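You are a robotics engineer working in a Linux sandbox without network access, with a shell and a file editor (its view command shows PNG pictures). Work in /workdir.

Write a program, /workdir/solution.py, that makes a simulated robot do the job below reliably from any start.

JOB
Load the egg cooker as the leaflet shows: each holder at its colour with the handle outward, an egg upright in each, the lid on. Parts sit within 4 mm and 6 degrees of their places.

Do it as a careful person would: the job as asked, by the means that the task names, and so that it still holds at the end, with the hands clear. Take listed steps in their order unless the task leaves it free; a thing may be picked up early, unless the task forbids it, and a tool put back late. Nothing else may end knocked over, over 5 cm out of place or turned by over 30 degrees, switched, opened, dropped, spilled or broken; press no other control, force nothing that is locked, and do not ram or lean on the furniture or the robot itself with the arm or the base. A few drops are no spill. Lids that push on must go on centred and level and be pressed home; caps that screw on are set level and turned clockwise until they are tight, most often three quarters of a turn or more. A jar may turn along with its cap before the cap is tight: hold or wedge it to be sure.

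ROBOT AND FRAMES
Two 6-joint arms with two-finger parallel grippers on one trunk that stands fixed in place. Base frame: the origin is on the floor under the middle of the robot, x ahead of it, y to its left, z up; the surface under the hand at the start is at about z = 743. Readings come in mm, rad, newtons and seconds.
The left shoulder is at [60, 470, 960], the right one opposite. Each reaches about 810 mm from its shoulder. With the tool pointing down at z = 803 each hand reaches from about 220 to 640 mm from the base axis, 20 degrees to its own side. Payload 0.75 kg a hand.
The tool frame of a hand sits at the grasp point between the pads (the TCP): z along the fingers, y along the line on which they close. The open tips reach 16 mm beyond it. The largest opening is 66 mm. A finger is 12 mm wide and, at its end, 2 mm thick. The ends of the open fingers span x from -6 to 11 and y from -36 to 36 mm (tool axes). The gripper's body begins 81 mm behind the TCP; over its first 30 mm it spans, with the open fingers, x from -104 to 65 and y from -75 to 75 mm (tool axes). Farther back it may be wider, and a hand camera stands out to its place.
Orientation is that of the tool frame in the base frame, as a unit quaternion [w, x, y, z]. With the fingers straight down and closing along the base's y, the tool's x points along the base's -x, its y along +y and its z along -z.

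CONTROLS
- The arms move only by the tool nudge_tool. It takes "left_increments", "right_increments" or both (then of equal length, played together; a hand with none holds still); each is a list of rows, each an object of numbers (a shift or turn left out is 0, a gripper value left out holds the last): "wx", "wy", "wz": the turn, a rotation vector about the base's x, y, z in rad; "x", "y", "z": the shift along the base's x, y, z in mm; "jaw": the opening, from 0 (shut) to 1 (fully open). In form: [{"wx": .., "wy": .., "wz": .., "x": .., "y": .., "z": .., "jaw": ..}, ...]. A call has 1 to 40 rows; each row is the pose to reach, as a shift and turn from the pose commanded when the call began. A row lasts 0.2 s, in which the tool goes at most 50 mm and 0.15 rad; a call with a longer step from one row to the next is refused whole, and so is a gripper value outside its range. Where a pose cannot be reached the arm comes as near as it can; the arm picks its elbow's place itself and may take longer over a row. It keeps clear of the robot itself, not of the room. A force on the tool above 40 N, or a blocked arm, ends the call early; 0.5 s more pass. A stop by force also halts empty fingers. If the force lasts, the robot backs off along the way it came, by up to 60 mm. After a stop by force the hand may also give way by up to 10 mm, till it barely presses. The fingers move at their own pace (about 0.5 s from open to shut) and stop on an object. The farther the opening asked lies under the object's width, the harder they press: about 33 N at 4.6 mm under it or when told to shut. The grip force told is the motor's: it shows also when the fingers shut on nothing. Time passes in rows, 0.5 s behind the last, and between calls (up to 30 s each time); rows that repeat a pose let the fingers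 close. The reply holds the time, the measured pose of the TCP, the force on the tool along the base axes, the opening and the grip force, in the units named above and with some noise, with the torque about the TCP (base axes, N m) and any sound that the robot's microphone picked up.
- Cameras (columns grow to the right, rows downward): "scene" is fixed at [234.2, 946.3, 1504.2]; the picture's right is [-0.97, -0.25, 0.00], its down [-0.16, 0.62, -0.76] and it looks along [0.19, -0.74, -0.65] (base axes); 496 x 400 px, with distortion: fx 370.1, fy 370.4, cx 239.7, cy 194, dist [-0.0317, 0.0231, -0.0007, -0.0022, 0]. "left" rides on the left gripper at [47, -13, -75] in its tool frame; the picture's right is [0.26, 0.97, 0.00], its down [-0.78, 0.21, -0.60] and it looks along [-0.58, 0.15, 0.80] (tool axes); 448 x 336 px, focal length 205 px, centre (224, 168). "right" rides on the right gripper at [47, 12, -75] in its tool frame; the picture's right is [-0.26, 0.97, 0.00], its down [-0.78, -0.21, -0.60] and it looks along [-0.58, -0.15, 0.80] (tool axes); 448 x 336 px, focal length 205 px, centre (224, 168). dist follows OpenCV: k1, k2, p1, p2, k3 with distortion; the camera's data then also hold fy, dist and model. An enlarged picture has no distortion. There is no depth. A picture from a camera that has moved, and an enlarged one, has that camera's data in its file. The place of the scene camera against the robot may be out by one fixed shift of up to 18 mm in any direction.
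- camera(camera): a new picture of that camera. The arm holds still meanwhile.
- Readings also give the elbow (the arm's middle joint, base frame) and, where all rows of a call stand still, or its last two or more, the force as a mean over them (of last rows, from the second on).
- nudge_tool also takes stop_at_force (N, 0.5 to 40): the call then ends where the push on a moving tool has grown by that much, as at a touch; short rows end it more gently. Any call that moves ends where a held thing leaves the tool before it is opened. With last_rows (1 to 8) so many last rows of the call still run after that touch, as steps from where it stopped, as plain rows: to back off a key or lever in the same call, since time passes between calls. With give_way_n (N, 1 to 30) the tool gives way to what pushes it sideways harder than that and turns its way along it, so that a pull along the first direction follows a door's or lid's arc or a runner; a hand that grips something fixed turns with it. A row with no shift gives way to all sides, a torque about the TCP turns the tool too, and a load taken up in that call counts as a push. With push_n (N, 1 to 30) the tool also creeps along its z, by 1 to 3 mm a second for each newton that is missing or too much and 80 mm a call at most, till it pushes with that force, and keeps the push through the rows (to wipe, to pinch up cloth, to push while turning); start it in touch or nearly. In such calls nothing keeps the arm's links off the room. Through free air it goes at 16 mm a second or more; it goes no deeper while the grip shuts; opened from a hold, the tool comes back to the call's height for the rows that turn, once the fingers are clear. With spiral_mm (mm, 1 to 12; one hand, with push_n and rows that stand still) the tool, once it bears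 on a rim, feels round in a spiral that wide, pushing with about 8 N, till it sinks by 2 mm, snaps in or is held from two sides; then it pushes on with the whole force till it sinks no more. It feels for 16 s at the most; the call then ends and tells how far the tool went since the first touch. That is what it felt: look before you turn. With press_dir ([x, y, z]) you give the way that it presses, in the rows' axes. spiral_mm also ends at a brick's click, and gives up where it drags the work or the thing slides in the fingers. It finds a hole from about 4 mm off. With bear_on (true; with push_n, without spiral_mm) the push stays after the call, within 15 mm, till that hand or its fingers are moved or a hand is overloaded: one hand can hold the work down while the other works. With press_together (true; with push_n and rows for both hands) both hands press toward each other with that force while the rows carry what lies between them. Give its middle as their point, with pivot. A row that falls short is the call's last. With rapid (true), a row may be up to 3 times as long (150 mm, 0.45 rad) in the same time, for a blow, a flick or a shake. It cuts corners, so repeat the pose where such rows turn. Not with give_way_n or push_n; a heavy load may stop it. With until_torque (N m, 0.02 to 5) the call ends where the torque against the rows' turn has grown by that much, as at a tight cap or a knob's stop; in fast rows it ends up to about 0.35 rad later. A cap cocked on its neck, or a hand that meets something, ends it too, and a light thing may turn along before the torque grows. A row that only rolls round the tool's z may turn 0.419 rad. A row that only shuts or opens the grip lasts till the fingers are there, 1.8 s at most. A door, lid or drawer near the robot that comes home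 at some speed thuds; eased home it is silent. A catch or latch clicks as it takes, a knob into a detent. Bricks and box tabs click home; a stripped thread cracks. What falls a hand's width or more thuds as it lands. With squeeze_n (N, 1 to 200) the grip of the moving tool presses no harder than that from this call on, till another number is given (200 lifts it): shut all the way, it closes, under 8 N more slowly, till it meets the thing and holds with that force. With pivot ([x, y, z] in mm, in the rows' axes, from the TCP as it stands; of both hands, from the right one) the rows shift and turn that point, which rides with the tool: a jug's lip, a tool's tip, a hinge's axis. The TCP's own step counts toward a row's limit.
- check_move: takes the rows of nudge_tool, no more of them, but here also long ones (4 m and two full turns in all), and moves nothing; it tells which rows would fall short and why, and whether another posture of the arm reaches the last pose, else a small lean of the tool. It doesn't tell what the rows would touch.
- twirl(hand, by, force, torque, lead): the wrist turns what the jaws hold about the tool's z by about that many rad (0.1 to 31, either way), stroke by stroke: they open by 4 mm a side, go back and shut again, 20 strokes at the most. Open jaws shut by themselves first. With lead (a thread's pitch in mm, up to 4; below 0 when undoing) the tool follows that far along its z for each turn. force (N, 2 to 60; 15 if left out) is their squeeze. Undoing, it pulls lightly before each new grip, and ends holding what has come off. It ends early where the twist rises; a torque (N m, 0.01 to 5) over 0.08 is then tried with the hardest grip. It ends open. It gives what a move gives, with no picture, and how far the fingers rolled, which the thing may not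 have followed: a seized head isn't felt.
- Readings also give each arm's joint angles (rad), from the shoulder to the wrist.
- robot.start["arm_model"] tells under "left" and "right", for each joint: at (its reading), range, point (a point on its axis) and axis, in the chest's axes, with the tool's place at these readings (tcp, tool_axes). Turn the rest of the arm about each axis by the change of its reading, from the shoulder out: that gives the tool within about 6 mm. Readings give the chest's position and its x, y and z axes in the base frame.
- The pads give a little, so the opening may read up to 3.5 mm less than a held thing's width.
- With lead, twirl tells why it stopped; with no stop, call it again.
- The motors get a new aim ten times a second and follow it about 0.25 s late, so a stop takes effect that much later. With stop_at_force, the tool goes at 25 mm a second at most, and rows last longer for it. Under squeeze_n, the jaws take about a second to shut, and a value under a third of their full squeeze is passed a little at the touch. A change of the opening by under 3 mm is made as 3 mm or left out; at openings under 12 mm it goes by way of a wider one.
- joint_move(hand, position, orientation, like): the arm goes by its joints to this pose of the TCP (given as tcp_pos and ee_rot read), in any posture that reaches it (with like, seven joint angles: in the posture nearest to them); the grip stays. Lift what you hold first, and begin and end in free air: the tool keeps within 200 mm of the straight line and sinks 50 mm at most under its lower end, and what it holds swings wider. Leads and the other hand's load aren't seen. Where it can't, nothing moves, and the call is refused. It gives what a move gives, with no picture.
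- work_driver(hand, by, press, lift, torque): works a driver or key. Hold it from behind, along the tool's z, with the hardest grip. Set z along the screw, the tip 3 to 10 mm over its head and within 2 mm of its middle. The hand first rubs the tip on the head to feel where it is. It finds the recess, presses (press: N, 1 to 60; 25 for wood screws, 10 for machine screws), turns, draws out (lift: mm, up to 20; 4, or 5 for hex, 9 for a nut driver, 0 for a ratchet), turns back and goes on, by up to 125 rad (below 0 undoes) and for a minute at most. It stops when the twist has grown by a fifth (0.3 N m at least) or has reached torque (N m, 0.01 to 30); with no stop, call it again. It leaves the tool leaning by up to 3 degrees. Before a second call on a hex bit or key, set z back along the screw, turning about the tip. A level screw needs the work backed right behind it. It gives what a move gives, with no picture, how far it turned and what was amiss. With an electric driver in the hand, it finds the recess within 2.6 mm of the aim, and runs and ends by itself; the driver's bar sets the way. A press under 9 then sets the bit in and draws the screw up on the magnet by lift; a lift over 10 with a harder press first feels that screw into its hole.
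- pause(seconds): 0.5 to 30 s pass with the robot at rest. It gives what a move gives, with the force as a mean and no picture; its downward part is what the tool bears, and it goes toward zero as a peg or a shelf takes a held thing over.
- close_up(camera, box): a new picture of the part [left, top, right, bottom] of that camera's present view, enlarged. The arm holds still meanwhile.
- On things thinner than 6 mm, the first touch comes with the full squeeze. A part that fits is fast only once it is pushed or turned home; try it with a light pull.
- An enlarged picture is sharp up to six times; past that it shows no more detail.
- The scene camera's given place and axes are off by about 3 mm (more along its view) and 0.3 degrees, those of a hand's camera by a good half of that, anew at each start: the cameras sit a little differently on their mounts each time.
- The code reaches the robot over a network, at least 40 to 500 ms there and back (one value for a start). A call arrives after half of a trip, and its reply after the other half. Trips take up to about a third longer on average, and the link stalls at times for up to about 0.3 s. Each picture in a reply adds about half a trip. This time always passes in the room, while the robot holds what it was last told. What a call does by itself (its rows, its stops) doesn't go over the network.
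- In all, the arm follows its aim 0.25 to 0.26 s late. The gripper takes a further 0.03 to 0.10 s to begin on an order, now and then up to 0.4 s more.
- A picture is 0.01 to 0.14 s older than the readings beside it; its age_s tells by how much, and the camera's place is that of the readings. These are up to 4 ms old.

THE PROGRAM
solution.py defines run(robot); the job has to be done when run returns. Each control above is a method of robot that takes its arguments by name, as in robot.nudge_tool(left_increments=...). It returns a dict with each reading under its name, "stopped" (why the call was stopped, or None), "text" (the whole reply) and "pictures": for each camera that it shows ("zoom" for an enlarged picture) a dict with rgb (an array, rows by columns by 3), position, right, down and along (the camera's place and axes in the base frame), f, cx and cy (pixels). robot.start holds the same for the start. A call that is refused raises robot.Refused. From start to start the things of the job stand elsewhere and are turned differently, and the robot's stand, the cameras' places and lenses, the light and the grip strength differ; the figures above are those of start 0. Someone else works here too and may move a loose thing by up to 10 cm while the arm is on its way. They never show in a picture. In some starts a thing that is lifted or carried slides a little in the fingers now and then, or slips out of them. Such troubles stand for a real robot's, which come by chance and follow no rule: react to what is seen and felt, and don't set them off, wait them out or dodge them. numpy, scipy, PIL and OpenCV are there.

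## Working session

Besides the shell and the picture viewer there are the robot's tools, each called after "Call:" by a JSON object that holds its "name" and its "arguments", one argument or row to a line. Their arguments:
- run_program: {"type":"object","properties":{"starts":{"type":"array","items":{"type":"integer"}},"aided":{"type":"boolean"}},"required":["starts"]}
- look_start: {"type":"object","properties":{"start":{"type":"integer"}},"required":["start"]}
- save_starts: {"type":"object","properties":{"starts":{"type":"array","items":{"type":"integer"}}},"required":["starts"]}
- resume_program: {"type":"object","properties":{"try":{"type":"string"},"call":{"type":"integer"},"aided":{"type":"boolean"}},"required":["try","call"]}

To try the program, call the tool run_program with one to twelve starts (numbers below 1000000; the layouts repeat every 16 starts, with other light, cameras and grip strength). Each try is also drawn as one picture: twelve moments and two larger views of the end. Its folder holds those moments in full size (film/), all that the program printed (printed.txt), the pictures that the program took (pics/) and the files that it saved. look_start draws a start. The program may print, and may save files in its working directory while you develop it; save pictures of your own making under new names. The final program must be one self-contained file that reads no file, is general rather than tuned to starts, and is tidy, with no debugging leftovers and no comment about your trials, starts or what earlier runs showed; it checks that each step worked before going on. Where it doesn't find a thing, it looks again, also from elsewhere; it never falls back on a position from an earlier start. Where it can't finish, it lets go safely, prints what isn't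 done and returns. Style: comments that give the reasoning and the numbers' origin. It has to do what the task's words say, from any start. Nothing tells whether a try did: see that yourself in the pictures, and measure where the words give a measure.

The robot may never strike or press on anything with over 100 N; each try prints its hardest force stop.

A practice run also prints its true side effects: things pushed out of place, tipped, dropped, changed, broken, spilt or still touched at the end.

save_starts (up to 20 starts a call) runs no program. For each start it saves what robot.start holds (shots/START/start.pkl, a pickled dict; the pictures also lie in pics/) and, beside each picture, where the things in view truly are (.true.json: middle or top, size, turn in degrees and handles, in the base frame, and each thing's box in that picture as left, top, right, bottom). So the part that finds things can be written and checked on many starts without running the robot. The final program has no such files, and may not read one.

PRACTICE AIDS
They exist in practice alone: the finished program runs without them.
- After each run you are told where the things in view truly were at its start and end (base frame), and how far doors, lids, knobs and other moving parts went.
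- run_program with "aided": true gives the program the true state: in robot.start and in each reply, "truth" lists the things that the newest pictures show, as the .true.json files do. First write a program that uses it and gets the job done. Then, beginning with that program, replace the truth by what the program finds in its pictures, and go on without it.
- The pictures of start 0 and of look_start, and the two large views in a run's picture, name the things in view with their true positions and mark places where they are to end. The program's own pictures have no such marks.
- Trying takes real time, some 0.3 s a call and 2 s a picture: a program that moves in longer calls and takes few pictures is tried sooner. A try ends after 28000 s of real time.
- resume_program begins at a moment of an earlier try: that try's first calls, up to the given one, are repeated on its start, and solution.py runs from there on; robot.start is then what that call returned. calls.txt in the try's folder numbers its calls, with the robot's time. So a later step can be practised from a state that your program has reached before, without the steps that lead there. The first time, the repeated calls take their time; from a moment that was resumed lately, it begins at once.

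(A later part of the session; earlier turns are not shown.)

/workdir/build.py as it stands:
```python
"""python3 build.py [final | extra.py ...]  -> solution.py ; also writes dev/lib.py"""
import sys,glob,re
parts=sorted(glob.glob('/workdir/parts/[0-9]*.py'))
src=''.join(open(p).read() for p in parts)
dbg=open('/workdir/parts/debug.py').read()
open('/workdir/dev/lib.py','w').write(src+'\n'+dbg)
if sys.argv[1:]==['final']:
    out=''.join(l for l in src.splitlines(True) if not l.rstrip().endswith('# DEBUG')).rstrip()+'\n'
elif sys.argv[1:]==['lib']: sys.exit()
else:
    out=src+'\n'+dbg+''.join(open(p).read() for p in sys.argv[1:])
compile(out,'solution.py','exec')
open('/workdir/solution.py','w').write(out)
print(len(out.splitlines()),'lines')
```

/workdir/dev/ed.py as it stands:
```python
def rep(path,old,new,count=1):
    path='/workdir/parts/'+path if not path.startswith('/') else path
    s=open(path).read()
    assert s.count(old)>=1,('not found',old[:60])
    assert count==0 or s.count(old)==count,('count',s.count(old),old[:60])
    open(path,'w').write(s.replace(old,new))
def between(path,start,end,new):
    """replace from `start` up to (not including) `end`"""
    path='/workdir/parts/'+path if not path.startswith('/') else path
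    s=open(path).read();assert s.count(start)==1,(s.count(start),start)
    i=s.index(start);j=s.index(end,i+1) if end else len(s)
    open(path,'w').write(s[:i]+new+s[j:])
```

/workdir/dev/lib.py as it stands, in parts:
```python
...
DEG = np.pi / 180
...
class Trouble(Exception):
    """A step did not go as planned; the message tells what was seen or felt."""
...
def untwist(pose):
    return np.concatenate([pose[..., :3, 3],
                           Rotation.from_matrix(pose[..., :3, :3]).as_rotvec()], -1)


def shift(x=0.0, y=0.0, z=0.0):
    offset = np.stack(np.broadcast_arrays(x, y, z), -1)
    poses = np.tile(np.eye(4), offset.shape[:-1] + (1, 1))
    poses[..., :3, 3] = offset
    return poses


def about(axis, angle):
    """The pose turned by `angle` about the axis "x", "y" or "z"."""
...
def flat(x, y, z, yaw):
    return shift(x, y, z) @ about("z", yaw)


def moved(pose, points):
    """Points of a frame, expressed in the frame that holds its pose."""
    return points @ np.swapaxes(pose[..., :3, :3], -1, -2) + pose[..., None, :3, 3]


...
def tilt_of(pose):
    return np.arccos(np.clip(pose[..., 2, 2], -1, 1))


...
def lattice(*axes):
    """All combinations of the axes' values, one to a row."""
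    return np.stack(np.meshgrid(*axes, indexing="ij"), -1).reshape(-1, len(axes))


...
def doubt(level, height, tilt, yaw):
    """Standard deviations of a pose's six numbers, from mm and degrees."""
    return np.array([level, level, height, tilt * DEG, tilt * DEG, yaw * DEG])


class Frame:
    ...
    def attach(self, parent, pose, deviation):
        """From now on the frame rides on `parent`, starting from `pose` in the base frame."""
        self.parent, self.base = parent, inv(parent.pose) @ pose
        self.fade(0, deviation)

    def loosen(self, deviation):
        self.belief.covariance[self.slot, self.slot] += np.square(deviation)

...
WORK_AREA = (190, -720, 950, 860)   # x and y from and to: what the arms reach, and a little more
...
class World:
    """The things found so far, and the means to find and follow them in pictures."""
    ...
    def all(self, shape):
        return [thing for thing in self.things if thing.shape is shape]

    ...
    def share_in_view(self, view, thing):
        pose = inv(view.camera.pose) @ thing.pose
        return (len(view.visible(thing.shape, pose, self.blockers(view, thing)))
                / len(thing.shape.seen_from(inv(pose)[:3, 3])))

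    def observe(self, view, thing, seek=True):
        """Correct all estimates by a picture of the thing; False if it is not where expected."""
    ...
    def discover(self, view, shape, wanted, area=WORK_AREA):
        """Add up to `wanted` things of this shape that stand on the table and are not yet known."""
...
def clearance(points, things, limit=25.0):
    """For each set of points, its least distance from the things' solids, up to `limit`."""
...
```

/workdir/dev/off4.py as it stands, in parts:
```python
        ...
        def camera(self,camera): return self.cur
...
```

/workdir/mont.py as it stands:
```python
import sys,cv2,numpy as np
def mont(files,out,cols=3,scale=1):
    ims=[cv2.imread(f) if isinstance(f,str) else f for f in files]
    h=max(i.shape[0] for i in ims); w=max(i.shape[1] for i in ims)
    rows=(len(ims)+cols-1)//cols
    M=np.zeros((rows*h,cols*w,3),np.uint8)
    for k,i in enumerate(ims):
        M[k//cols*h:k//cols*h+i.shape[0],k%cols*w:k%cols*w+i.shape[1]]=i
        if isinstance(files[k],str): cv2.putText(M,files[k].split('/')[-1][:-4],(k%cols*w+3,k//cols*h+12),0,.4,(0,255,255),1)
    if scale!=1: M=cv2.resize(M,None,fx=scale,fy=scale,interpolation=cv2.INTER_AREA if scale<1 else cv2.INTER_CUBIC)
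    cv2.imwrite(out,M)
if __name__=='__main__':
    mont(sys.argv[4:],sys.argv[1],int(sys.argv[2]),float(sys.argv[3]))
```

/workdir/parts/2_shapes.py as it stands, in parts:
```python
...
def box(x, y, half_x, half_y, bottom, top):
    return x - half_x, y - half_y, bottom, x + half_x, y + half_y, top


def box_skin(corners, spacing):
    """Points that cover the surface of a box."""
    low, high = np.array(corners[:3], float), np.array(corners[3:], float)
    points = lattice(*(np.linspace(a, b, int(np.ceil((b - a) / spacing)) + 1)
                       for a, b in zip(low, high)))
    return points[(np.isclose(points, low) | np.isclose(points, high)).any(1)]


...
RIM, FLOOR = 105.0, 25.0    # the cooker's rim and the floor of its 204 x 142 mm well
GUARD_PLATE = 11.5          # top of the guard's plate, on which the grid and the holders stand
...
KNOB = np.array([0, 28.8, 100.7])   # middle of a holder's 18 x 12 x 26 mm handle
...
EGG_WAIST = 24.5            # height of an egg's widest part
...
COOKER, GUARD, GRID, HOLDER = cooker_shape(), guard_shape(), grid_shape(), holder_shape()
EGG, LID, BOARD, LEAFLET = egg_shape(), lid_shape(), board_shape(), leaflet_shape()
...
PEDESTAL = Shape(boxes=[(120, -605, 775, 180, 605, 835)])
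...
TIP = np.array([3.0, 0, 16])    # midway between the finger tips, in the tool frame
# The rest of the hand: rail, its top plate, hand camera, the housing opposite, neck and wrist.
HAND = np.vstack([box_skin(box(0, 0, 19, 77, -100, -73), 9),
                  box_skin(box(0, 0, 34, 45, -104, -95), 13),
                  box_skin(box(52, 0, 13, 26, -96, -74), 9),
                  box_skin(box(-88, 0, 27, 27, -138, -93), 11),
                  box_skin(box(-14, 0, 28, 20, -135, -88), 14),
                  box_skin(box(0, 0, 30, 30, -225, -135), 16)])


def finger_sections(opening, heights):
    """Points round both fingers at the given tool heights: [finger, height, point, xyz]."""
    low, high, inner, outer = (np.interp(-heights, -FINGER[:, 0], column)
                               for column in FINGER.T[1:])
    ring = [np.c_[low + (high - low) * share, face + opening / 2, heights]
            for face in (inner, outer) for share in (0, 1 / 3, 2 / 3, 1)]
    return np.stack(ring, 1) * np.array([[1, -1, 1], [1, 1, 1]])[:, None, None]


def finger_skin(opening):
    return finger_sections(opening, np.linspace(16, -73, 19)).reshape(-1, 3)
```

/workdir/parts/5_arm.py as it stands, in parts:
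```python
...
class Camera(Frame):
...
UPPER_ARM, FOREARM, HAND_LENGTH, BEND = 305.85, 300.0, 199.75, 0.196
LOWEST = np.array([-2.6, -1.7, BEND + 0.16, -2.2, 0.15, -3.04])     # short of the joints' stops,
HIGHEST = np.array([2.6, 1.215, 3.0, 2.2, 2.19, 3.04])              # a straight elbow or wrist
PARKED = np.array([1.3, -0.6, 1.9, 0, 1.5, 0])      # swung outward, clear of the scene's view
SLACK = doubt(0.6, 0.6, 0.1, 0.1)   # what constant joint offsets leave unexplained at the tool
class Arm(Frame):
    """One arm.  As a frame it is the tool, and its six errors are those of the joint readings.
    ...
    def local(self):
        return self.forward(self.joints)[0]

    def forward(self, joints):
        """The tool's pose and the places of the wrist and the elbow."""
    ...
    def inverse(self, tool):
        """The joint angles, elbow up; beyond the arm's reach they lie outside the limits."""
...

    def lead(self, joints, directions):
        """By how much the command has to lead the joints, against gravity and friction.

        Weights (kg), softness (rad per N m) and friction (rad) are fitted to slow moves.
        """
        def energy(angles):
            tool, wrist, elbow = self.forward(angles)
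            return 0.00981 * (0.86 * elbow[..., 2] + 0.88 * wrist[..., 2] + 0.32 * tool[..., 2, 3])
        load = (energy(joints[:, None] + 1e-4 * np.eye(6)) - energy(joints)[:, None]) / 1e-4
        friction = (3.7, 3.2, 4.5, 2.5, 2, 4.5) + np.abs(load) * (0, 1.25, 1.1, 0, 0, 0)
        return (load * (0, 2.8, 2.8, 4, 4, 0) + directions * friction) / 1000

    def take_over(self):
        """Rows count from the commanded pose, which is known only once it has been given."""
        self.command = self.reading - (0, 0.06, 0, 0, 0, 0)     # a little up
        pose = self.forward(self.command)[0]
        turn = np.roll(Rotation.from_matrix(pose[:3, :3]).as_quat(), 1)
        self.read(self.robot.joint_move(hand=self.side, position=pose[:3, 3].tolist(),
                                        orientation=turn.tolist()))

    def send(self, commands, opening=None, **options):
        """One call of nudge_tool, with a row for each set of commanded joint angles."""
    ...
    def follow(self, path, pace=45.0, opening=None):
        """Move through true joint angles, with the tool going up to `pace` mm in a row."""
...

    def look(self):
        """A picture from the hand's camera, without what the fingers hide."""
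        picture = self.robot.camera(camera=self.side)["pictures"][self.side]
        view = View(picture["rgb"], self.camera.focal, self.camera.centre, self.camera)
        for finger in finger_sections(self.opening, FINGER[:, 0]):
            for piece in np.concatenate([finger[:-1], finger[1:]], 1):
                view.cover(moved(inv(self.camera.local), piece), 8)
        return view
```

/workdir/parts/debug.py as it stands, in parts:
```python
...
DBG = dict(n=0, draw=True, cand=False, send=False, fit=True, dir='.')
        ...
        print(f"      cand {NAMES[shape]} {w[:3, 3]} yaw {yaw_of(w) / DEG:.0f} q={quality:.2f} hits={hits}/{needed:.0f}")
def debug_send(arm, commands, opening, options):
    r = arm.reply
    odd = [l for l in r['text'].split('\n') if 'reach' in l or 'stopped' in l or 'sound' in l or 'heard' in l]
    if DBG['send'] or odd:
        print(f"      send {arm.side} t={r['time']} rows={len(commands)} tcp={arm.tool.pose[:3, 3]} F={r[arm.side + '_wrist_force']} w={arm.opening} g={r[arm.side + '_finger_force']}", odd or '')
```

View /workdir/v/a.png

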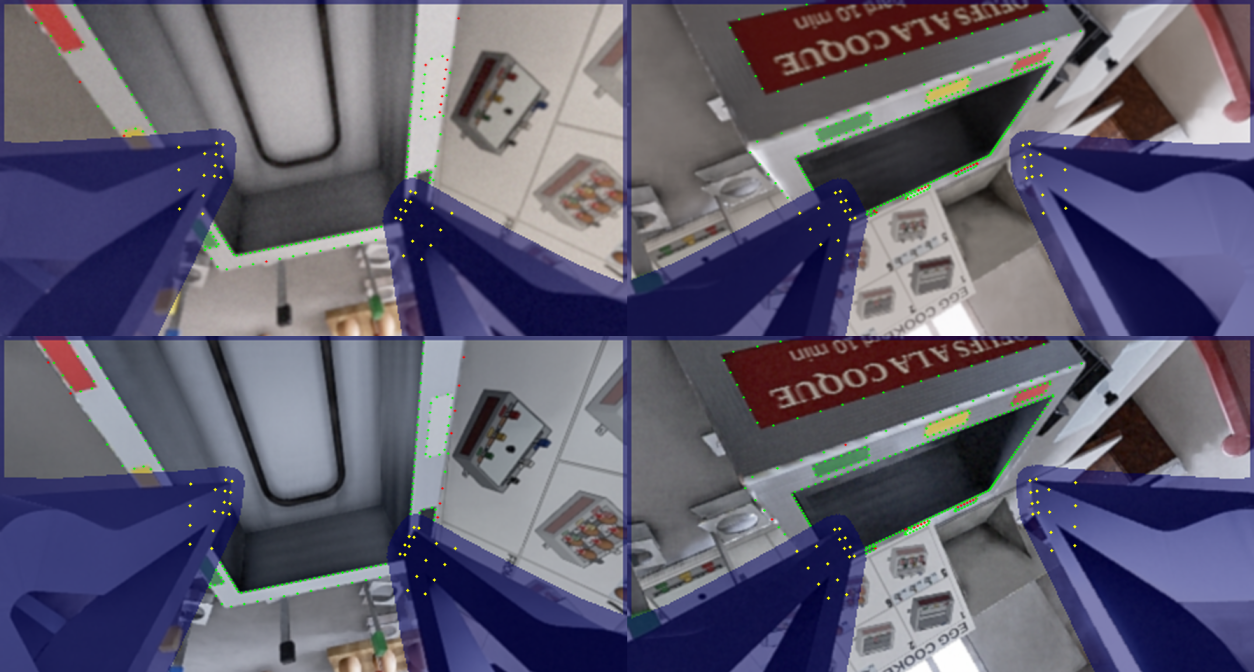

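```bash
cd /workdir && export OMP_NUM_THREADS=1 && python3 - <<'EOF'
import sys;sys.path.insert(0,'dev')
from ed import *
between('2_shapes.py','# The rest of the hand:','def finger_sections','''# The rest of the hand: rail, its top plate, hand camera, the housing opposite, neck and wrist.
HAND = np.vstack([box_skin(box(0, 0, 19, 77, -100, -73), 14),
                  box_skin(box(0, 0, 34, 45, -104, -95), 18),
                  box_skin(box(52, 0, 13, 26, -96, -74), 13),
                  box_skin(box(-88, 0, 27, 27, -138, -93), 15),
                  box_skin(box(-14, 0, 28, 20, -135, -88), 24),
                  box_skin(box(0, 0, 30, 30, -225, -135), 30)])


''')
between('2_shapes.py','def finger_skin',None,'''FINGERS = finger_sections(0, np.array([16, 10, 4, -3, -10, -17, -24, -31, -39, -48, -57, -66]))


def hand_skin(opening):
    """Points that cover the fingers and the hand, for one opening or for many."""
    spread = np.outer(np.repeat([-0.5, 0.5, 0], [FINGERS[0].size // 3] * 2 + [len(HAND)]), (0, 1, 0))
    return np.vstack([FINGERS.reshape(-1, 3), HAND]) + np.multiply.outer(opening, spread)


''')
rep('5_arm.py','''    def lead(self, joints, directions):''','''    def joints_for(self, tool):
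        return self.inverse(tool @ inv(self.tool.local))

    def allows(self, joints, reserve=1.0):
        reading, margin = joints - self.belief.errors[self.slot], reserve * RESERVE
        return ((reading > LOWEST + margin) & (reading < HIGHEST - margin)).all(-1)

    def drawn_in(self, tool, reach=REACH):
        """The poses, shifted level toward the shoulder as far as the reach demands."""
        wrist = tool[..., :3, 3] - HAND_LENGTH * tool[..., :3, 2] - self.shoulder
        out = norm(wrist[..., :2], axis=-1)
        excess = np.maximum(out - np.sqrt(np.maximum(reach ** 2 - wrist[..., 2] ** 2, 4e4)), 0)
        return shift(-wrist[..., 0] * excess / out, -wrist[..., 1] * excess / out) @ tool

    def room(self, joints, opening, things):
        """The least distance of the hand and the forearm from the things and the table."""
        tool, wrist, elbow = self.forward(joints)
        points = moved(np.float32(tool), np.float32(hand_skin(opening)))
        forearm = np.linspace(wrist, elbow, 9, axis=-2)
        return np.minimum.reduce([clearance(points, things),
                                  points[..., 2].min(-1) - self.world.height,
                                  clearance(forearm, things, 70) - 45])

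    def lead(self, joints, directions):''')
rep('5_arm.py','PARKED = ','''RESERVE = np.array([0, 0.03, 0.15, 0.1, 0.1, 0.12])     # plans leave this much for corrections
REACH = 596.0   # from shoulder to wrist, with that reserve
PARKED = ''')
rep('5_arm.py','''    def look(self):''','''    def settle(self, tool, points, tolerance):
        """Correct the pose until these points of the tool are within `tolerance` of their aims."""
        for _ in range(6):
            miss = norm((moved(tool, points) - moved(self.tool.pose, points)) * (1, 1, 0.6), axis=1)
            debug_settle(self, tool, miss)  # DEBUG
            if miss.max() < tolerance:
                break
            self.follow([self.joints_for(tool)], 10)

    def grip(self, opening, **options):
        self.send(np.tile(self.command, (3, 1)), opening, **options)

    def look(self):''')
rep('debug.py','def debug_send','''def debug_settle(arm, tool, miss):
    if DBG.get('settle'): print(f"      settle {miss.max():.1f} dq={1000 * (arm.joints_for(tool) - arm.joints)}")
def debug_say(*a):
    print(f"[{time.process_time():.0f}s]", *a)
def debug_send''')
EOF
cat > parts/6_plan.py <<'EOF'
# ------------------------------------------------------------------------------------ planning

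class Grasps:
    """The ways to hold one kind of thing: tool poses in its frame, with widths and costs.

    A pinch is given by the place of the finger tips' middle, the width there, the directions
    in which the fingers may close, and a cost.  The tool may lean about the closing line, and
    by `rolls` across it.
    """

    def __init__(self, shape, squeeze, pinches, rolls=(0,), beyond=0.0):
        self.squeeze = squeeze
        rows = np.vstack([[(*tips, width, cost, *angles) for angles in
                           lattice(azimuths, np.arange(-80, 81, 5 if len(rolls) == 1 else 8), rolls)]
                          for tips, width, azimuths, cost in pinches])
        azimuth, lean, roll = rows[:, 5:].T * DEG
        poses = (shift(*rows[:, :3].T) @ about("z", azimuth) @ about("x", roll)
                 @ about("y", np.pi + lean) @ shift(z=beyond) @ shift(*-TIP))
        skin = moved(poses, hand_skin(rows[:, 3] + 10))
        free = shape.distance(skin.reshape(-1, 3)).reshape(len(rows), -1).min(1) > 1.5
        self.poses, self.widths = poses[free], rows[free, 3]
        self.costs = (rows[:, 4] + (lean / (40 * DEG)) ** 2 + (roll / (14 * DEG)) ** 2)[free]


GRASPS = {
    GUARD: Grasps(GUARD, 200, [((0, 0, 20), 4, [0], 0), ((0, 0, 22), 44, [90], 3)]),
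    GRID: Grasps(GRID, 200, [((0, 0, 36), 4, [0], 0), ((0, 0, 38), 44, [90], 3)]),
    HOLDER: Grasps(HOLDER, 200, [(KNOB - (0, 0, 3), 12, [0, 180], 0),
                                 (KNOB - (0, 0, 3), 18, [90, 270], 0.5)], beyond=2),
    LID: Grasps(LID, 200, [((0, 0, 24), 22, range(0, 180, 15), 0)], beyond=4),
    EGG: Grasps(EGG, 12, [((0, 0, EGG_WAIST), 43, [0], 0)], rolls=range(-24, 25, 8), beyond=4),
}
PICK_GAP, RELEASE_GAP = 20.0, 6.0   # by so much the fingers are wider than the thing


class Place:
    """Where a thing stands or is to stand, relative to the frame that carries it.

    The last `depth` mm of the way there are a close fit; above them it keeps `aside`.
    """

    def __init__(self, shape, parent, local, depth=0.0, aside=(0, 0, 0)):
        self.shape, self.parent, self.local, self.depth = shape, parent, local, depth
        self.aside = self.pose[:3, :3] @ aside
        under = PEDESTAL.high[0] + 15 - moved(self.pose, shape.corners)[:, 0].min()
        self.aside[0] += max(under, 0)

    @property
    def pose(self):
        return self.parent.pose @ self.local

    def turns(self):
        """The turns about z with which the thing stands there just as well."""
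        return about("z", np.arange(0, 359 * DEG, self.shape.period or 15 * DEG))


def crowding(room):
    """The cost of coming close; the hand follows its path to within about 3 mm."""
    return np.where(room < -1, np.inf, (np.maximum(8 - room, 0) / 3) ** 2)


class Planner:
    def __init__(self, world, arms):
        self.world, self.arms = world, arms

    def others(self, thing):
        return [other for other in self.world.things if other is not thing]

    def cruise(self):
        """The height at which things pass over all but the leaflet."""
        return 22 + max(thing.pose[2, 3] + thing.shape.high[2] for thing in self.world.things
                        if thing.shape is not LEAFLET and all(thing is not arm.held for arm in self.arms))

    def way_up(self, arm, tools, place):
        """The tool poses along which a held thing leaves its place: [..., step, pose]."""
        first = place.depth + 10
        rises = np.r_[0, first, np.linspace(first + 8, max(self.cruise() - place.pose[2, 3], first + 12), 5)]
        aside = np.outer(rises > first, place.aside)
        poses = shift(aside[:, 0], aside[:, 1], rises) @ tools[..., None, :, :]
        poses[..., 2:, :, :] = arm.drawn_in(poses[..., 2:, :, :])
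        return poses

    def way_back(self, arm, tools):
        """The tool poses along which the empty hand leaves a grasp: back, then up."""
        back = tools[..., None, :, :] @ shift(z=-np.array([0.0, 20, 45]))
        last = back[..., 2:, :, :]
        rise = np.maximum(self.cruise() + 20 - last[..., 2, 3], 20) * (0.4, 1)
        return np.concatenate([back, arm.drawn_in(shift(z=rise) @ last)], -3)

    def access(self, arm, thing, place, grasps, openings):
        """The cost of taking or leaving the thing at the place: [turn, grasp]."""
        tools = place.pose @ place.turns()[:, None] @ grasps
        openings = np.broadcast_to(openings, tools.shape[:2])
        others = self.others(thing)
        lifted = self.way_up(arm, tools, place)
        joints = arm.inverse(np.concatenate([self.way_back(arm, tools), lifted[:, :, 2::2]], 2))
        room = np.where(arm.allows(joints).all(2) & arm.allows(arm.inverse(lifted)).all(2), 25.0, -9)
        for step in range(joints.shape[2]):
            alive = room >= -1
            if alive.any():
                room[alive] = np.minimum(room[alive],
                                         arm.room(joints[alive, step], openings[alive], others))
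        # Where the arm has to draw in, the thing must keep the room that it has going straight.
        for turn, grasp in np.argwhere(room >= -1):
            poses = lifted[turn, grasp, 2:] @ inv(grasps[grasp])
            if norm(poses[:, :2, 3] - place.pose[:2, 3] - place.aside[:2], axis=1).max() > 1:
                sway = norm(poses[:, :2, 3] - place.pose[:2, 3] - place.aside[:2], axis=1)
                if (clearance(moved(poses, thing.shape.skin), others) < np.minimum(sway - 1, 6)).any():
                    room[turn, grasp] = -9
        return crowding(room)

    def options(self, thing, place, gap):
        """The cost of each grasp at the place, and the best turn for it: [arm, grasp] each."""
        grasps = GRASPS[thing.shape]
        costs = np.array([self.access(arm, thing, place, grasps.poses, grasps.widths + gap)
                          for arm in self.arms])
        return costs.min(1) + grasps.costs / 2, costs.argmin(1)

    def free_spots(self, thing):
        """A few roomy spots on the table at which the thing can be set down and taken anew."""
        others, radius = self.others(thing), thing.shape.radius
        spots = lattice(np.arange(200, 620, 15), np.arange(-450, 600, 15), [self.world.height])
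        room = clearance(spots[:, None] + lattice([0], [0], (3, 20, 60, 100)), others, 200) - radius
        reaches = np.array([norm(spots[:, :2] - arm.shoulder[:2], axis=1) for arm in self.arms])
        chosen = []
        for reach in [reaches.max(0)] * 3 + [reaches.min(0)]:   # for both arms, then for either
            cost = np.maximum(reach - 540, 0) + 2 * np.maximum(60 - room, 0) \
                + 0.05 * norm(spots - thing.pose[:3, 3], axis=1)
            cost[room < 15] = np.inf
            for spot in chosen:
                cost[norm(spots - spot, axis=1) < 55] = np.inf
            if np.isfinite(cost.min()):
                chosen.append(spots[cost.argmin()])
        return chosen

    def first_leg(self, thing, start, goal):
        """How to move the thing next: arm, grasp, turn, and the goal or a place on the way."""
        taking, turns = self.options(thing, start, PICK_GAP)
        leaving = self.options(thing, goal, RELEASE_GAP)[0]
        costs, target = taking + leaving, goal
        regrasp = 2.5   # what setting down and taking anew costs in itself
        for spot in self.free_spots(thing):
            for yaw in np.arange(0, thing.shape.period or 1e-3, 30 * DEG):
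                if costs.min() < taking.min() + leaving.min() + regrasp + 1:
                    break
                stop = Place(thing.shape, self.world.table, flat(spot[0], spot[1], 0, yaw))
                between = self.options(thing, stop, PICK_GAP)[0]
                total = taking + between + regrasp + (between + leaving).min()
                if total.min() < costs.min():
                    costs, target = total, stop
        if not np.isfinite(costs.min()):
            debug_say("no way", taking.min(1), leaving.min(1))  # DEBUG
            raise Trouble(f"there is no way to bring the {thing} to its place")
        arm, grasp = np.unravel_index(costs.argmin(), costs.shape)
        debug_say("plan", thing, "take", taking.min(1), "leave", leaving.min(1), "direct", (taking + leaving).min(1), "->", self.arms[arm].side, round(costs.min(), 1), "goal" if target is goal else target.pose[:3, 3], "tilt", round(180 - tilt_of(GRASPS[thing.shape].poses[grasp]) / DEG), "w", GRASPS[thing.shape].widths[grasp])  # DEBUG
        return self.arms[arm], grasp, start.turns()[turns[arm, grasp]], target

    def route(self, arm, goal):
        """Joint angles to pass on the way to `goal`, so that the hand and its load stay clear."""
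        others, ends = self.others(arm.held), np.array([arm.joints, goal])
        routes = [[arm.joints, goal]]
        for rise, reach in lattice((30, 70, 130), (REACH, 520, 440)):
            raised = arm.inverse(arm.drawn_in(shift(z=rise) @ arm.forward(ends)[0], reach))
            routes.append([arm.joints, *np.clip(raised, LOWEST + RESERVE, HIGHEST - RESERVE), goal])
        rooms = []
        for route in routes:
            joints = np.vstack([np.linspace(a, b, 3 + int(np.abs(b - a) @ (30, 30, 25, 12, 12, 6)))
                                for a, b in zip(route, route[1:])])
            room = arm.room(joints, 66.0, others)
            if arm.held:
                skin = moved(arm.forward(joints)[0] @ arm.held.local, arm.held.shape.skin)
                room = np.minimum.reduce([room, clearance(skin, others),
                                          skin[..., 2].min(1) - self.world.height])
            rooms.append(room.min())
            if rooms[-1] > min(18, room[0] - 2, room[-1] - 2):
                return route[1:]
        if max(rooms) < 4:
            raise Trouble(f"the {arm.side} arm has no clear way")
        return routes[int(np.argmax(rooms))][1:]

    def viewpoints(self, arm, point):
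        """Safe joint angles at which the hand's camera sees the point above its fingers."""
        azimuth, lean, roll, distance = lattice(np.arange(0, 360, 30) * DEG, np.array([12, 28, 44]) * DEG,
                                                np.arange(0, 360, 45) * DEG, (240, 330, 440)).T
        eyes = shift(*point) @ about("z", azimuth) @ about("y", np.pi - lean) @ shift(z=-distance)
        tools = eyes @ about("z", roll) @ about("x", -20 * DEG) @ inv(arm.camera.local)
        joints = arm.inverse(tools)
        good = arm.allows(joints) & (tools[:, 2, 3] > self.cruise() + 40) & (tools[:, 2, 2] < -0.6)
        good[good] = arm.room(joints[good], 66.0, self.world.things) >= 25
        costs = distance / 100 + 2 * lean
        return joints[good][np.argsort(costs[good], kind="stable")]


EOF
cat > parts/7_job.py <<'EOF'
# ------------------------------------------------------------------------------------- the job

WANTED = {COOKER: 1, LEAFLET: 1, GUARD: 1, GRID: 1, LID: 1, BOARD: 1, EGG: 6, HOLDER: 6}


class Job:
    def __init__(self, robot):
        self.world = World()
        self.scene = Camera(robot, "scene", self.world.belief, None, doubt(10, 10, 0.3, 0.3))
        self.arms = [Arm(robot, self.world, side) for side in ("left", "right")]
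        self.planner = Planner(self.world, self.arms)

    @property
    def cooker(self):
        return self.world.all(COOKER)[0]

    def prepare(self):
        for arm in self.arms:
            arm.take_over()
        for arm in self.arms:
            arm.follow([np.r_[arm.joints[0], arm.parked[1:]], arm.parked], 35)
        view = self.scene.view(lattice(WORK_AREA[::2], WORK_AREA[1::2], (735, 900)), 1.0)
        for shape, count in WANTED.items():
            self.world.discover(view, shape, count)
        self.cooker.loosen(doubt(0, 3, 0, 0))  # DEBUG
        for arm in self.arms[::-1]:
            self.calibrate(arm)

    def calibrate(self, arm):
        """Look at the cooker from postures that differ as much as they can."""
        postures = self.planner.viewpoints(arm, self.cooker.pose[:3, 3] + (0, 0, RIM))
        postures = postures[np.abs(postures[:, 5]) < 2.2]
        novelty = -np.abs(postures[:, 5])
        visited = []
        for _ in range(5):
            visited.append(postures[novelty.argmax()])
            self.travel(arm, visited[-1])
            self.glance(arm, self.cooker)
            novelty = norm(postures[:, None] - visited, axis=2).min(1)

    def travel(self, arm, joints, opening=None):
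        for other in self.arms:
            if other is not arm and norm(other.joints - other.parked) > 0.3:
                other.follow(self.planner.route(other, other.parked), 38)
        arm.follow(self.planner.route(arm, joints), 25 if arm.held else 38, opening)

    def glance(self, arm, thing):
        """Take in all that the hand's camera shows; True if the thing is among it."""
        view = arm.look()
        for other in self.planner.others(thing):
            if other.shape is not LEAFLET and self.world.share_in_view(view, other) > 0.3:
                self.world.observe(view, other)
        return self.world.observe(view, thing)

    def pick(self, arm, thing, start, grasp, turn):
        grasps = GRASPS[thing.shape]
        hold, width = turn @ grasps.poses[grasp], grasps.widths[grasp]

        def way():
            return self.planner.way_back(arm, thing.pose @ hold)
        self.travel(arm, arm.joints_for(way()[-1]), width + PICK_GAP)
        for steps in ([3, 2], [1]):
            thing.loosen(doubt(2, 0, 0, 2 if thing.shape.period else 0))
            if not self.glance(arm, thing):
                raise Trouble(f"the {thing} is not where it was")
            arm.follow(arm.joints_for(way()[steps]), 20)
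        arm.settle(way()[1], TIP[None], 3)
        arm.follow(arm.joints_for(way()[:1]), 8)
        arm.settle(way()[0], TIP[None], 1.2)
        debug_say("at grasp", untwist(inv(way()[0]) @ arm.tool.pose) / doubt(1, 1, 1, 1))  # DEBUG
        arm.grip(0, squeeze_n=grasps.squeeze)
        debug_say("closed", arm.opening, arm.reply[arm.side + "_finger_force"])  # DEBUG
        thing.attach(arm.tool, thing.pose, doubt(2, 2, 2.5, 2.5))
        arm.held = thing
        arm.follow(arm.joints_for(self.planner.way_up(arm, arm.tool.pose, start)[1:]), 12)
        if not self.glance(arm, thing):
            raise Trouble(f"the {thing} is not in the hand")
        debug_say("in hand", arm.opening, untwist(hold @ thing.local) / doubt(1, 1, 1, 1))  # DEBUG

    def put(self, arm, place):
        thing = arm.held
        costs = self.planner.access(arm, thing, place, inv(thing.local)[None], arm.opening + RELEASE_GAP)[:, 0]
        debug_say("put costs", costs)  # DEBUG
        turn = place.turns()[costs.argmin()]

        def tool(rise=0.0):
            return shift(z=rise) @ place.pose @ turn @ inv(thing.local)

        def error():
            return untwist(inv(place.pose) @ thing.pose @ inv(turn)) / doubt(1, 1, 1, 1)
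        way = self.planner.way_up(arm, tool(), place)
        self.travel(arm, arm.joints_for(way[-1]))
        thing.loosen(doubt(1, 1, 1, 1))
        self.glance(arm, thing)
        arm.follow(arm.joints_for(self.planner.way_up(arm, tool(), place)[:0:-1]), 12)
        thing.loosen(doubt(0.5, 0.5, 0.5, 0.5))
        self.glance(arm, thing)
        underside = moved(thing.local, thing.shape.corners[::2])
        arm.settle(tool(place.depth + 6), underside, 1.2)
        debug_say("hover", error())  # DEBUG
        for rise in ([place.depth - 10] if place.depth > 15 else []) + [-2]:
            heights = np.linspace(error()[2], rise, 2 + int((error()[2] - rise) / 10))[1:]
            arm.follow(arm.joints_for(tool(heights)), 5)
            debug_say("down", rise, error(), arm.reply[arm.side + "_wrist_force"])  # DEBUG
            thing.loosen(doubt(1, 1, 1, 1))
            self.glance(arm, thing)
            debug_say("seen", error())  # DEBUG
        arm.grip(arm.opening + RELEASE_GAP + (0 if thing.shape is EGG else 10))
        arm.held = None
        thing.attach(place.parent, thing.pose, doubt(2, 2, 2, 2))
        way = self.planner.way_back(arm, arm.tool.pose)
        arm.follow(arm.joints_for(way[1:]), 15)
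        self.glance(arm, thing)
        debug_say("left", error())  # DEBUG

    def bring(self, thing, goal):
        for _ in range(4):
            start = Place(thing.shape, self.world.table, inv(self.world.table.pose) @ thing.pose)
            arm, grasp, turn, target = self.planner.first_leg(thing, start, goal)
            self.pick(arm, thing, start, grasp, turn)
            self.put(arm, target)
            if target is goal:
                return

    def load(self):
        guard, grid = self.world.all(GUARD)[0], self.world.all(GRID)[0]
        self.bring(guard, Place(GUARD, self.cooker, shift(z=FLOOR), RIM - FLOOR - 7))
        self.bring(grid, Place(GRID, self.cooker, shift(z=FLOOR + GUARD_PLATE), RIM - FLOOR - GUARD_PLATE))


def run(robot):
    job = Job(robot)
    job.prepare()
    debug_say("cooker", job.cooker.local[:3, 3], job.world.height)  # DEBUG
    job.load()
EOF
echo "DBG.update(settle=True)" > dev/t_opt.py; python3 build.py dev/t_opt.py
```

```text
1341 lines
```

Call:
{"name": "run_program", "arguments": {
  "starts": [1]
}}

```text
start 1: the program ran to its end; ended at 227 s after 105 calls; force stops 0; side effects: none; picture: runs/011_start1/film.png
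truly, at the start (base frame, mm): element guard middle [301.0, 368.0, 748.0], turned 134.0 degrees; holder grid middle [568.0, 422.0, 757.0], turned 104.0 degrees; red egg holder middle [676.0, -178.0, 788.0], turned 98.0 degrees; brown egg middle [593.0, -279.0, 765.0], turned -79.0 degrees; yellow egg holder middle [412.0, -63.0, 788.0], turned 84.0 degrees; brown egg middle [605.0, -344.0, 765.0], turned -79.0 degrees; green egg holder middle [527.0, -121.0, 788.0], turned 105.0 degrees; brown egg middle [657.0, -266.0, 765.0], turned -79.0 degrees; blue egg holder middle [461.0, -259.0, 788.0], turned -79.0 degrees; brown egg middle [599.0, -434.0, 759.0], turned -138.0 degrees; white egg holder middle [600.0, -62.0, 788.0], turned -101.0 degrees; brown egg middle [722.0, -253.0, 765.0], turned -79.0 degrees; black egg holder middle [327.0, -150.0, 788.0], turned 52.0 degrees; brown egg middle [735.0, -318.0, 765.0], turned -79.0 degrees; cooker lid middle [314.0, 619.0, 747.0], turned -9.0 degrees
truly, at the end (base frame, mm): element guard middle [483.0, 124.0, 778.0], turned -77.0 degrees; holder grid middle [483.0, 124.0, 799.0], turned -77.0 degrees; red egg holder middle [676.0, -178.0, 788.0], turned 98.0 degrees; brown egg middle [593.0, -279.0, 765.0], turned -79.0 degrees; yellow egg holder middle [412.0, -63.0, 788.0], turned 84.0 degrees; brown egg middle [605.0, -344.0, 765.0], turned -79.0 degrees; green egg holder middle [527.0, -121.0, 788.0], turned 105.0 degrees; brown egg middle [657.0, -266.0, 765.0], turned -79.0 degrees; blue egg holder middle [461.0, -259.0, 788.0], turned -79.0 degrees; brown egg middle [599.0, -434.0, 759.0], turned -138.0 degrees; white egg holder middle [600.0, -62.0, 788.0], turned -101.0 degrees; brown egg middle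 [722.0, -253.0, 765.0], turned -79.0 degrees; black egg holder middle [327.0, -150.0, 788.0], turned 52.0 degrees; brown egg middle [735.0, -318.0, 765.0], turned -79.0 degrees; cooker lid middle [314.0, 619.0, 747.0], turned -9.0 degrees; leaflet middle [837.0, 79.0, 863.0], turned -81.0 degrees
0.2] s=1
   fit#88 left egg: q=0.80 hits=32 step=[-0.   0.3  0.2] [-0.   0.  -0.1] s=0
   fit#89 left red holder: q=0.78 hits=58 step=[ 0.   0.2 -0. ] [-0. -0. -0.] s=0
   fit#90 left element guard: q=0.98 hits=158 step=[0.2 0.2 5.9] [ 0.1 -0.2  0.1] s=8
[32s] left [-1.  -0.   0.4  0.3 -0.  -0. ]
[32s] plan holder grid take [ 0. inf] leave [ 0. inf] direct [ 0. inf] -> left 0.0 goal tilt 0 w 4
   fit#91 left holder grid: q=0.62 hits=149 step=[ 0.2 -1.  -0.8] [-0.1 -0.   0.2] s=1
   fit#92 left holder grid: q=0.60 hits=121 step=[ 2.   0.4 -0.6] [-0.2 -0.  -0.1] s=2
      settle 0.6 dq=[-0.4  2.2 -1.8  1.3 -0.7  1.8]
      settle 0.5 dq=[-0.4  1.4  0.1  1.3 -1.8 -3.2]
[33s] at grasp [-0.   0.1 -0.8 -0.   0.1  0.1]
[33s] closed 3.4 33.3
   fit#93 left holder grid: q=0.71 hits=82 step=[-1.  -0.4 -0.2] [-0.3  0.4  0.2] s=0
[33s] in hand 3.4 [-1.5 -0.3  0.  -0.3  0.4  0.4]
[33s] put costs [0. 0.]
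   fit#94 left element guard: q=0.84 hits=109 step=[-0.1 -0.5  1.1] [0. 0. 0.] s=2
   fit#95 left holder grid: q=0.79 hits=93 step=[ 0.   0.1 -0. ] [ 0.1 -0.1  0.1] s=0
   fit#96 left element guard: q=0.93 hits=121 step=[-0.1 -0.2  0.4] [-0. -0. -0.] s=1
   fit#97 left holder grid: q=0.73 hits=84 step=[ 0.4  0.  -0.1] [ 0.   0.1 -0. ] s=1
      settle 2.2 dq=[  1.4  -0.2   9.9  -3.  -13.9  -1.1]
      settle 1.2 dq=[-0.6 -0.1 -1.1  2.  -3.  -1.1]
      settle 2.0 dq=[-0.6 -0.1  7.9 -3.  -7.  -1.1]
      settle 0.5 dq=[-0.6 -0.1 -2.1  0.   2.  -1.1]
[33s] hover [-0.3  0.2 73.8 -0.   0.  -0. ]
[33s] down 58.5 [-1.4 -0.4 56.2 -0.2  0.4 -0. ] [0.5, -0.1, 1.3]
   fit#98 left element guard: q=0.92 hits=111 step=[-0.1 -0.4  0.2] [0. 0. 0.] s=1
   fit#99 left holder grid: q=0.71 hits=82 step=[ 0.2 -0.  -0. ] [ 0.1  0.1 -0.1] s=0
[33s] seen [-1.2 -0.1 56.1 -0.2  0.5 -0.2]
[33s] down -2 [-0.8  0.1  0.3  0.2  0.  -0. ] [0.4, 0.2, 2.9]
   fit#100 left holder grid: q=0.69 hits=59 step=[ 0.5 -0.  -0.2] [-0.  -0.  -0.1] s=0
[33s] seen [-0.4  0.1  0.2  0.2  0.  -0.2]
   fit#101 left cooker: q=0.97 hits=105 step=[0.4 0.6 0.2] [-0.  -0.1  0. ] s=2
   fit#102 left egg: q=0.89 hits=40 step=[0.2 0.4 0.5] [-0.  -0.   0.1] s=0
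   fit#103 left egg: q=0.82 hits=37 step=[-0.2  0.4  0.6] [-0.  -0.  -0.1] s=0
   fit#104 left egg: q=0.87 hits=34 step=[ 0.3  0.  -0.1] [-0.   0.  -0.1] s=0
   fit#105 left red holder: q=0.71 hits=48 step=[ 0.   0.1 -0. ] [ 0. -0. -0.] s=0
   fit#106 left holder grid: q=0.69 hits=107 step=[-0.1  0.4  3.8] [-0.3  0.8 -0.2] s=4
[34s] left [-1.7 -0.7 -1.1 -0.5  1.2 -0.4]
```

```bash
cd /workdir; grep -v "fit#.* \(egg\|[a-z]* holder:\|scene\)" runs/011_start1/printed.txt | head -75 | cut -c1-150; python3 mont.py v/a.png 2 0.6 runs/011_start1/fit{090,092,097,106}.jpg
```

```text
   fit#19 right holder grid: q=0.80 hits=116 step=[ 6.8 -3.9  2.4] [ 1.  -1.5 -1.2] s=1
   fit#20 right lid: q=0.88 hits=135 step=[1.6 1.8 3.1] [-0.3 -0.2  0.2] s=2
   fit#23 right cooker: q=0.97 hits=361 step=[ 2.9 -0.8  0.9] [0.4 0.4 0.2] s=23
   fit#24 right holder grid: q=0.82 hits=163 step=[-1.9 -3.9  0.1] [-0.   0.1 -0.2] s=1
   fit#35 right cooker: q=0.95 hits=382 step=[ 1.3  0.  -0.2] [0.1 0.1 0.1] s=6
   fit#36 right element guard: q=0.78 hits=279 step=[-2.8 -2.8 -1.7] [-0.1  0.3 -0.3] s=4
   fit#37 right holder grid: q=0.82 hits=230 step=[ 1.7  0.4 -1.7] [0.2 0.1 0.2] s=4
   fit#39 right cooker: q=0.86 hits=286 step=[ 1.  -0.8  0.2] [0.2 0.2 0. ] s=7
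   fit#43 right cooker: q=0.87 hits=216 step=[ 0.2 -0.6  0.9] [ 0.2  0.1 -0.1] s=4
   fit#44 right element guard: q=0.62 hits=212 step=[-0.5  2.2 -1.5] [-0.   0.1  0.1] s=3
   fit#45 right holder grid: q=0.81 hits=273 step=[ 0.1  0.1 -1. ] [ 0.1  0.  -0. ] s=1
   fit#46 right lid: q=0.89 hits=170 step=[ 0.  -0.4 -0.1] [ 0.  0. -0.] s=0
   fit#48 right cooker: q=0.94 hits=378 step=[0.1 0.1 0.3] [-0.  -0.1  0. ] s=1
   fit#49 left element guard: q=0.98 hits=172 step=[  9.4 -16.3  -8.7] [-2.  -0.7 -2.2] s=2
   fit#62 left cooker: q=0.94 hits=338 step=[ 1.4 -0.7  0.5] [0.2 0.2 0.1] s=13
   fit#63 left holder grid: q=0.88 hits=268 step=[ 5.8 -4.6 -1. ] [ 0.4 -0.4  0.1] s=4
   fit#64 left lid: q=0.84 hits=52 step=[0.5 0.4 2.1] [-0.2 -0.2  0.1] s=3
   fit#67 left cooker: q=0.96 hits=264 step=[ 1.   0.3 -1.1] [0.1 0.2 0.1] s=5
   fit#68 left holder grid: q=0.80 hits=346 step=[-1.8  0.9 -2.9] [ 0.2  0.2 -0. ] s=3
   fit#70 left cooker: q=0.95 hits=386 step=[ 0.6  0.4 -1.1] [-0.1  0.2  0.1] s=3
   fit#75 left cooker: q=0.95 hits=275 step=[ 0.4 -0.6  0.4] [0.  0.  0.1] s=3
   fit#76 left holder grid: q=0.90 hits=386 step=[ 1.  -1.8 -0.2] [-0.   0.2  0.1] s=5
   fit#77 left cooker: q=0.95 hits=196 step=[1.5 0.  1. ] [0.1 0.  0.1] s=8
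[31s] cooker [481.6 122.2   3.7] 732.8627954381444
[31s] plan element guard take [ 0. inf] leave [ 0. inf] direct [ 0. inf] -> left 0.0 goal tilt 0 w 4
   fit#78 left element guard: q=0.94 hits=174 step=[-0.4  0.6 -0.3] [ 0.1  0.1 -0.1] s=0
   fit#79 left element guard: q=0.92 hits=134 step=[ 1.1  0.1 -0.1] [0.1 0.1 0.1] s=0
      settle 1.2 dq=[ 0.5 -4.9 -4.2  0.7 11.3 -4.4]
      settle 0.3 dq=[-1.6  0.9 -1.   2.8  2.4 -6.5]
[31s] at grasp [ 0.1 -0.2 -0.1 -0.   0.1  0.1]
[31s] closed 3.5 32.9
   fit#80 left element guard: q=0.97 hits=89 step=[-0.7 -0.9 -0.1] [-0.1  0.2  0.1] s=0
[31s] in hand 3.5 [ 0.4 -0.2  0.3 -0.  -0.2  0.1]
[31s] put costs [0. 0.]
   fit#81 left element guard: q=0.99 hits=91 step=[-0.1  0.  -0. ] [ 0.1  0.  -0. ] s=0
   fit#82 left element guard: q=1.00 hits=92 step=[-0.   0.  -0.1] [-0.   0.1 -0. ] s=0
      settle 2.0 dq=[-1.8  2.1 -1.9 -1.1 -4.6 -0.1]
      settle 2.4 dq=[-1.8 -4.9 -2.9  0.9  6.4 -0.1]
      settle 3.0 dq=[-1.8 -4.9 -1.9 -1.1  0.4 -0.1]
      settle 3.0 dq=[-1.8 -4.9 -1.9 -1.1  0.4 -0.1]
      settle 3.0 dq=[-1.8 -4.9 -1.9 -1.1  0.4 -0.1]
      settle 3.0 dq=[-1.8 -4.9 -1.9 -1.1  0.4 -0.1]
[32s] hover [-1.6  0.4 75.8 -0.2  0.3  0.1]
[32s] down 63.0 [-1.2  0.6 59.9 -0.1  0.3  0.1] [0.7, -1.1, -0.7]
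   fit#83 left element guard: q=1.00 hits=92 step=[ 0. -0.  0.] [ 0.1 -0.1  0. ] s=0
[32s] seen [-1.2  0.6 60.  -0.1  0.2  0.1]
[32s] down -2 [-0.2 -0.6  1.8 -0.1 -0.  -0.1] [1.2, -2.4, 11.0]
   fit#84 left element guard: q=0.98 hits=90 step=[ 0.1  0.  -0.1] [ 0.2 -0.1  0.1] s=0
[32s] seen [-0.1 -0.6  1.7  0.1 -0.1 -0. ]
   fit#85 left cooker: q=0.96 hits=103 step=[1.1 0.2 1.6] [-0.  -0.1 -0.1] s=4
   fit#90 left element guard: q=0.98 hits=158 step=[0.2 0.2 5.9] [ 0.1 -0.2  0.1] s=8
[32s] left [-1.  -0.   0.4  0.3 -0.  -0. ]
[32s] plan holder grid take [ 0. inf] leave [ 0. inf] direct [ 0. inf] -> left 0.0 goal tilt 0 w 4
   fit#91 left holder grid: q=0.62 hits=149 step=[ 0.2 -1.  -0.8] [-0.1 -0.   0.2] s=1
   fit#92 left holder grid: q=0.60 hits=121 step=[ 2.   0.4 -0.6] [-0.2 -0.  -0.1] s=2
      settle 0.6 dq=[-0.4  2.2 -1.8  1.3 -0.7  1.8]
      settle 0.5 dq=[-0.4  1.4  0.1  1.3 -1.8 -3.2]
[33s] at grasp [-0.   0.1 -0.8 -0.   0.1  0.1]
[33s] closed 3.4 33.3
   fit#93 left holder grid: q=0.71 hits=82 step=[-1.  -0.4 -0.2] [-0.3  0.4  0.2] s=0
[33s] in hand 3.4 [-1.5 -0.3  0.  -0.3  0.4  0.4]
[33s] put costs [0. 0.]
   fit#94 left element guard: q=0.84 hits=109 step=[-0.1 -0.5  1.1] [0. 0. 0.] s=2
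   fit#95 left holder grid: q=0.79 hits=93 step=[ 0.   0.1 -0. ] [ 0.1 -0.1  0.1] s=0
   fit#96 left element guard: q=0.93 hits=121 step=[-0.1 -0.2  0.4] [-0. -0. -0.] s=1
   fit#97 left holder grid: q=0.73 hits=84 step=[ 0.4  0.  -0.1] [ 0.   0.1 -0. ] s=1
      settle 2.2 dq=[  1.4  -0.2   9.9  -3.  -13.9  -1.1]
      settle 1.2 dq=[-0.6 -0.1 -1.1  2.  -3.  -1.1]
      settle 2.0 dq=[-0.6 -0.1  7.9 -3.  -7.  -1.1]
      settle 0.5 dq=[-0.6 -0.1 -2.1  0.   2.  -1.1]
[33s] hover [-0.3  0.2 73.8 -0.   0.  -0. ]
[33s] down 58.5 [-1.4 -0.4 56.2 -0.2  0.4 -0. ] [0.5, -0.1, 1.3]
   fit#98 left element guard: q=0.92 hits=111 step=[-0.1 -0.4  0.2] [0. 0. 0.] s=1
   fit#99 left holder grid: q=0.71 hits=82 step=[ 0.2 -0.  -0. ] [ 0.1  0.1 -0.1] s=0
[33s] seen [-1.2 -0.1 56.1 -0.2  0.5 -0.2]
```

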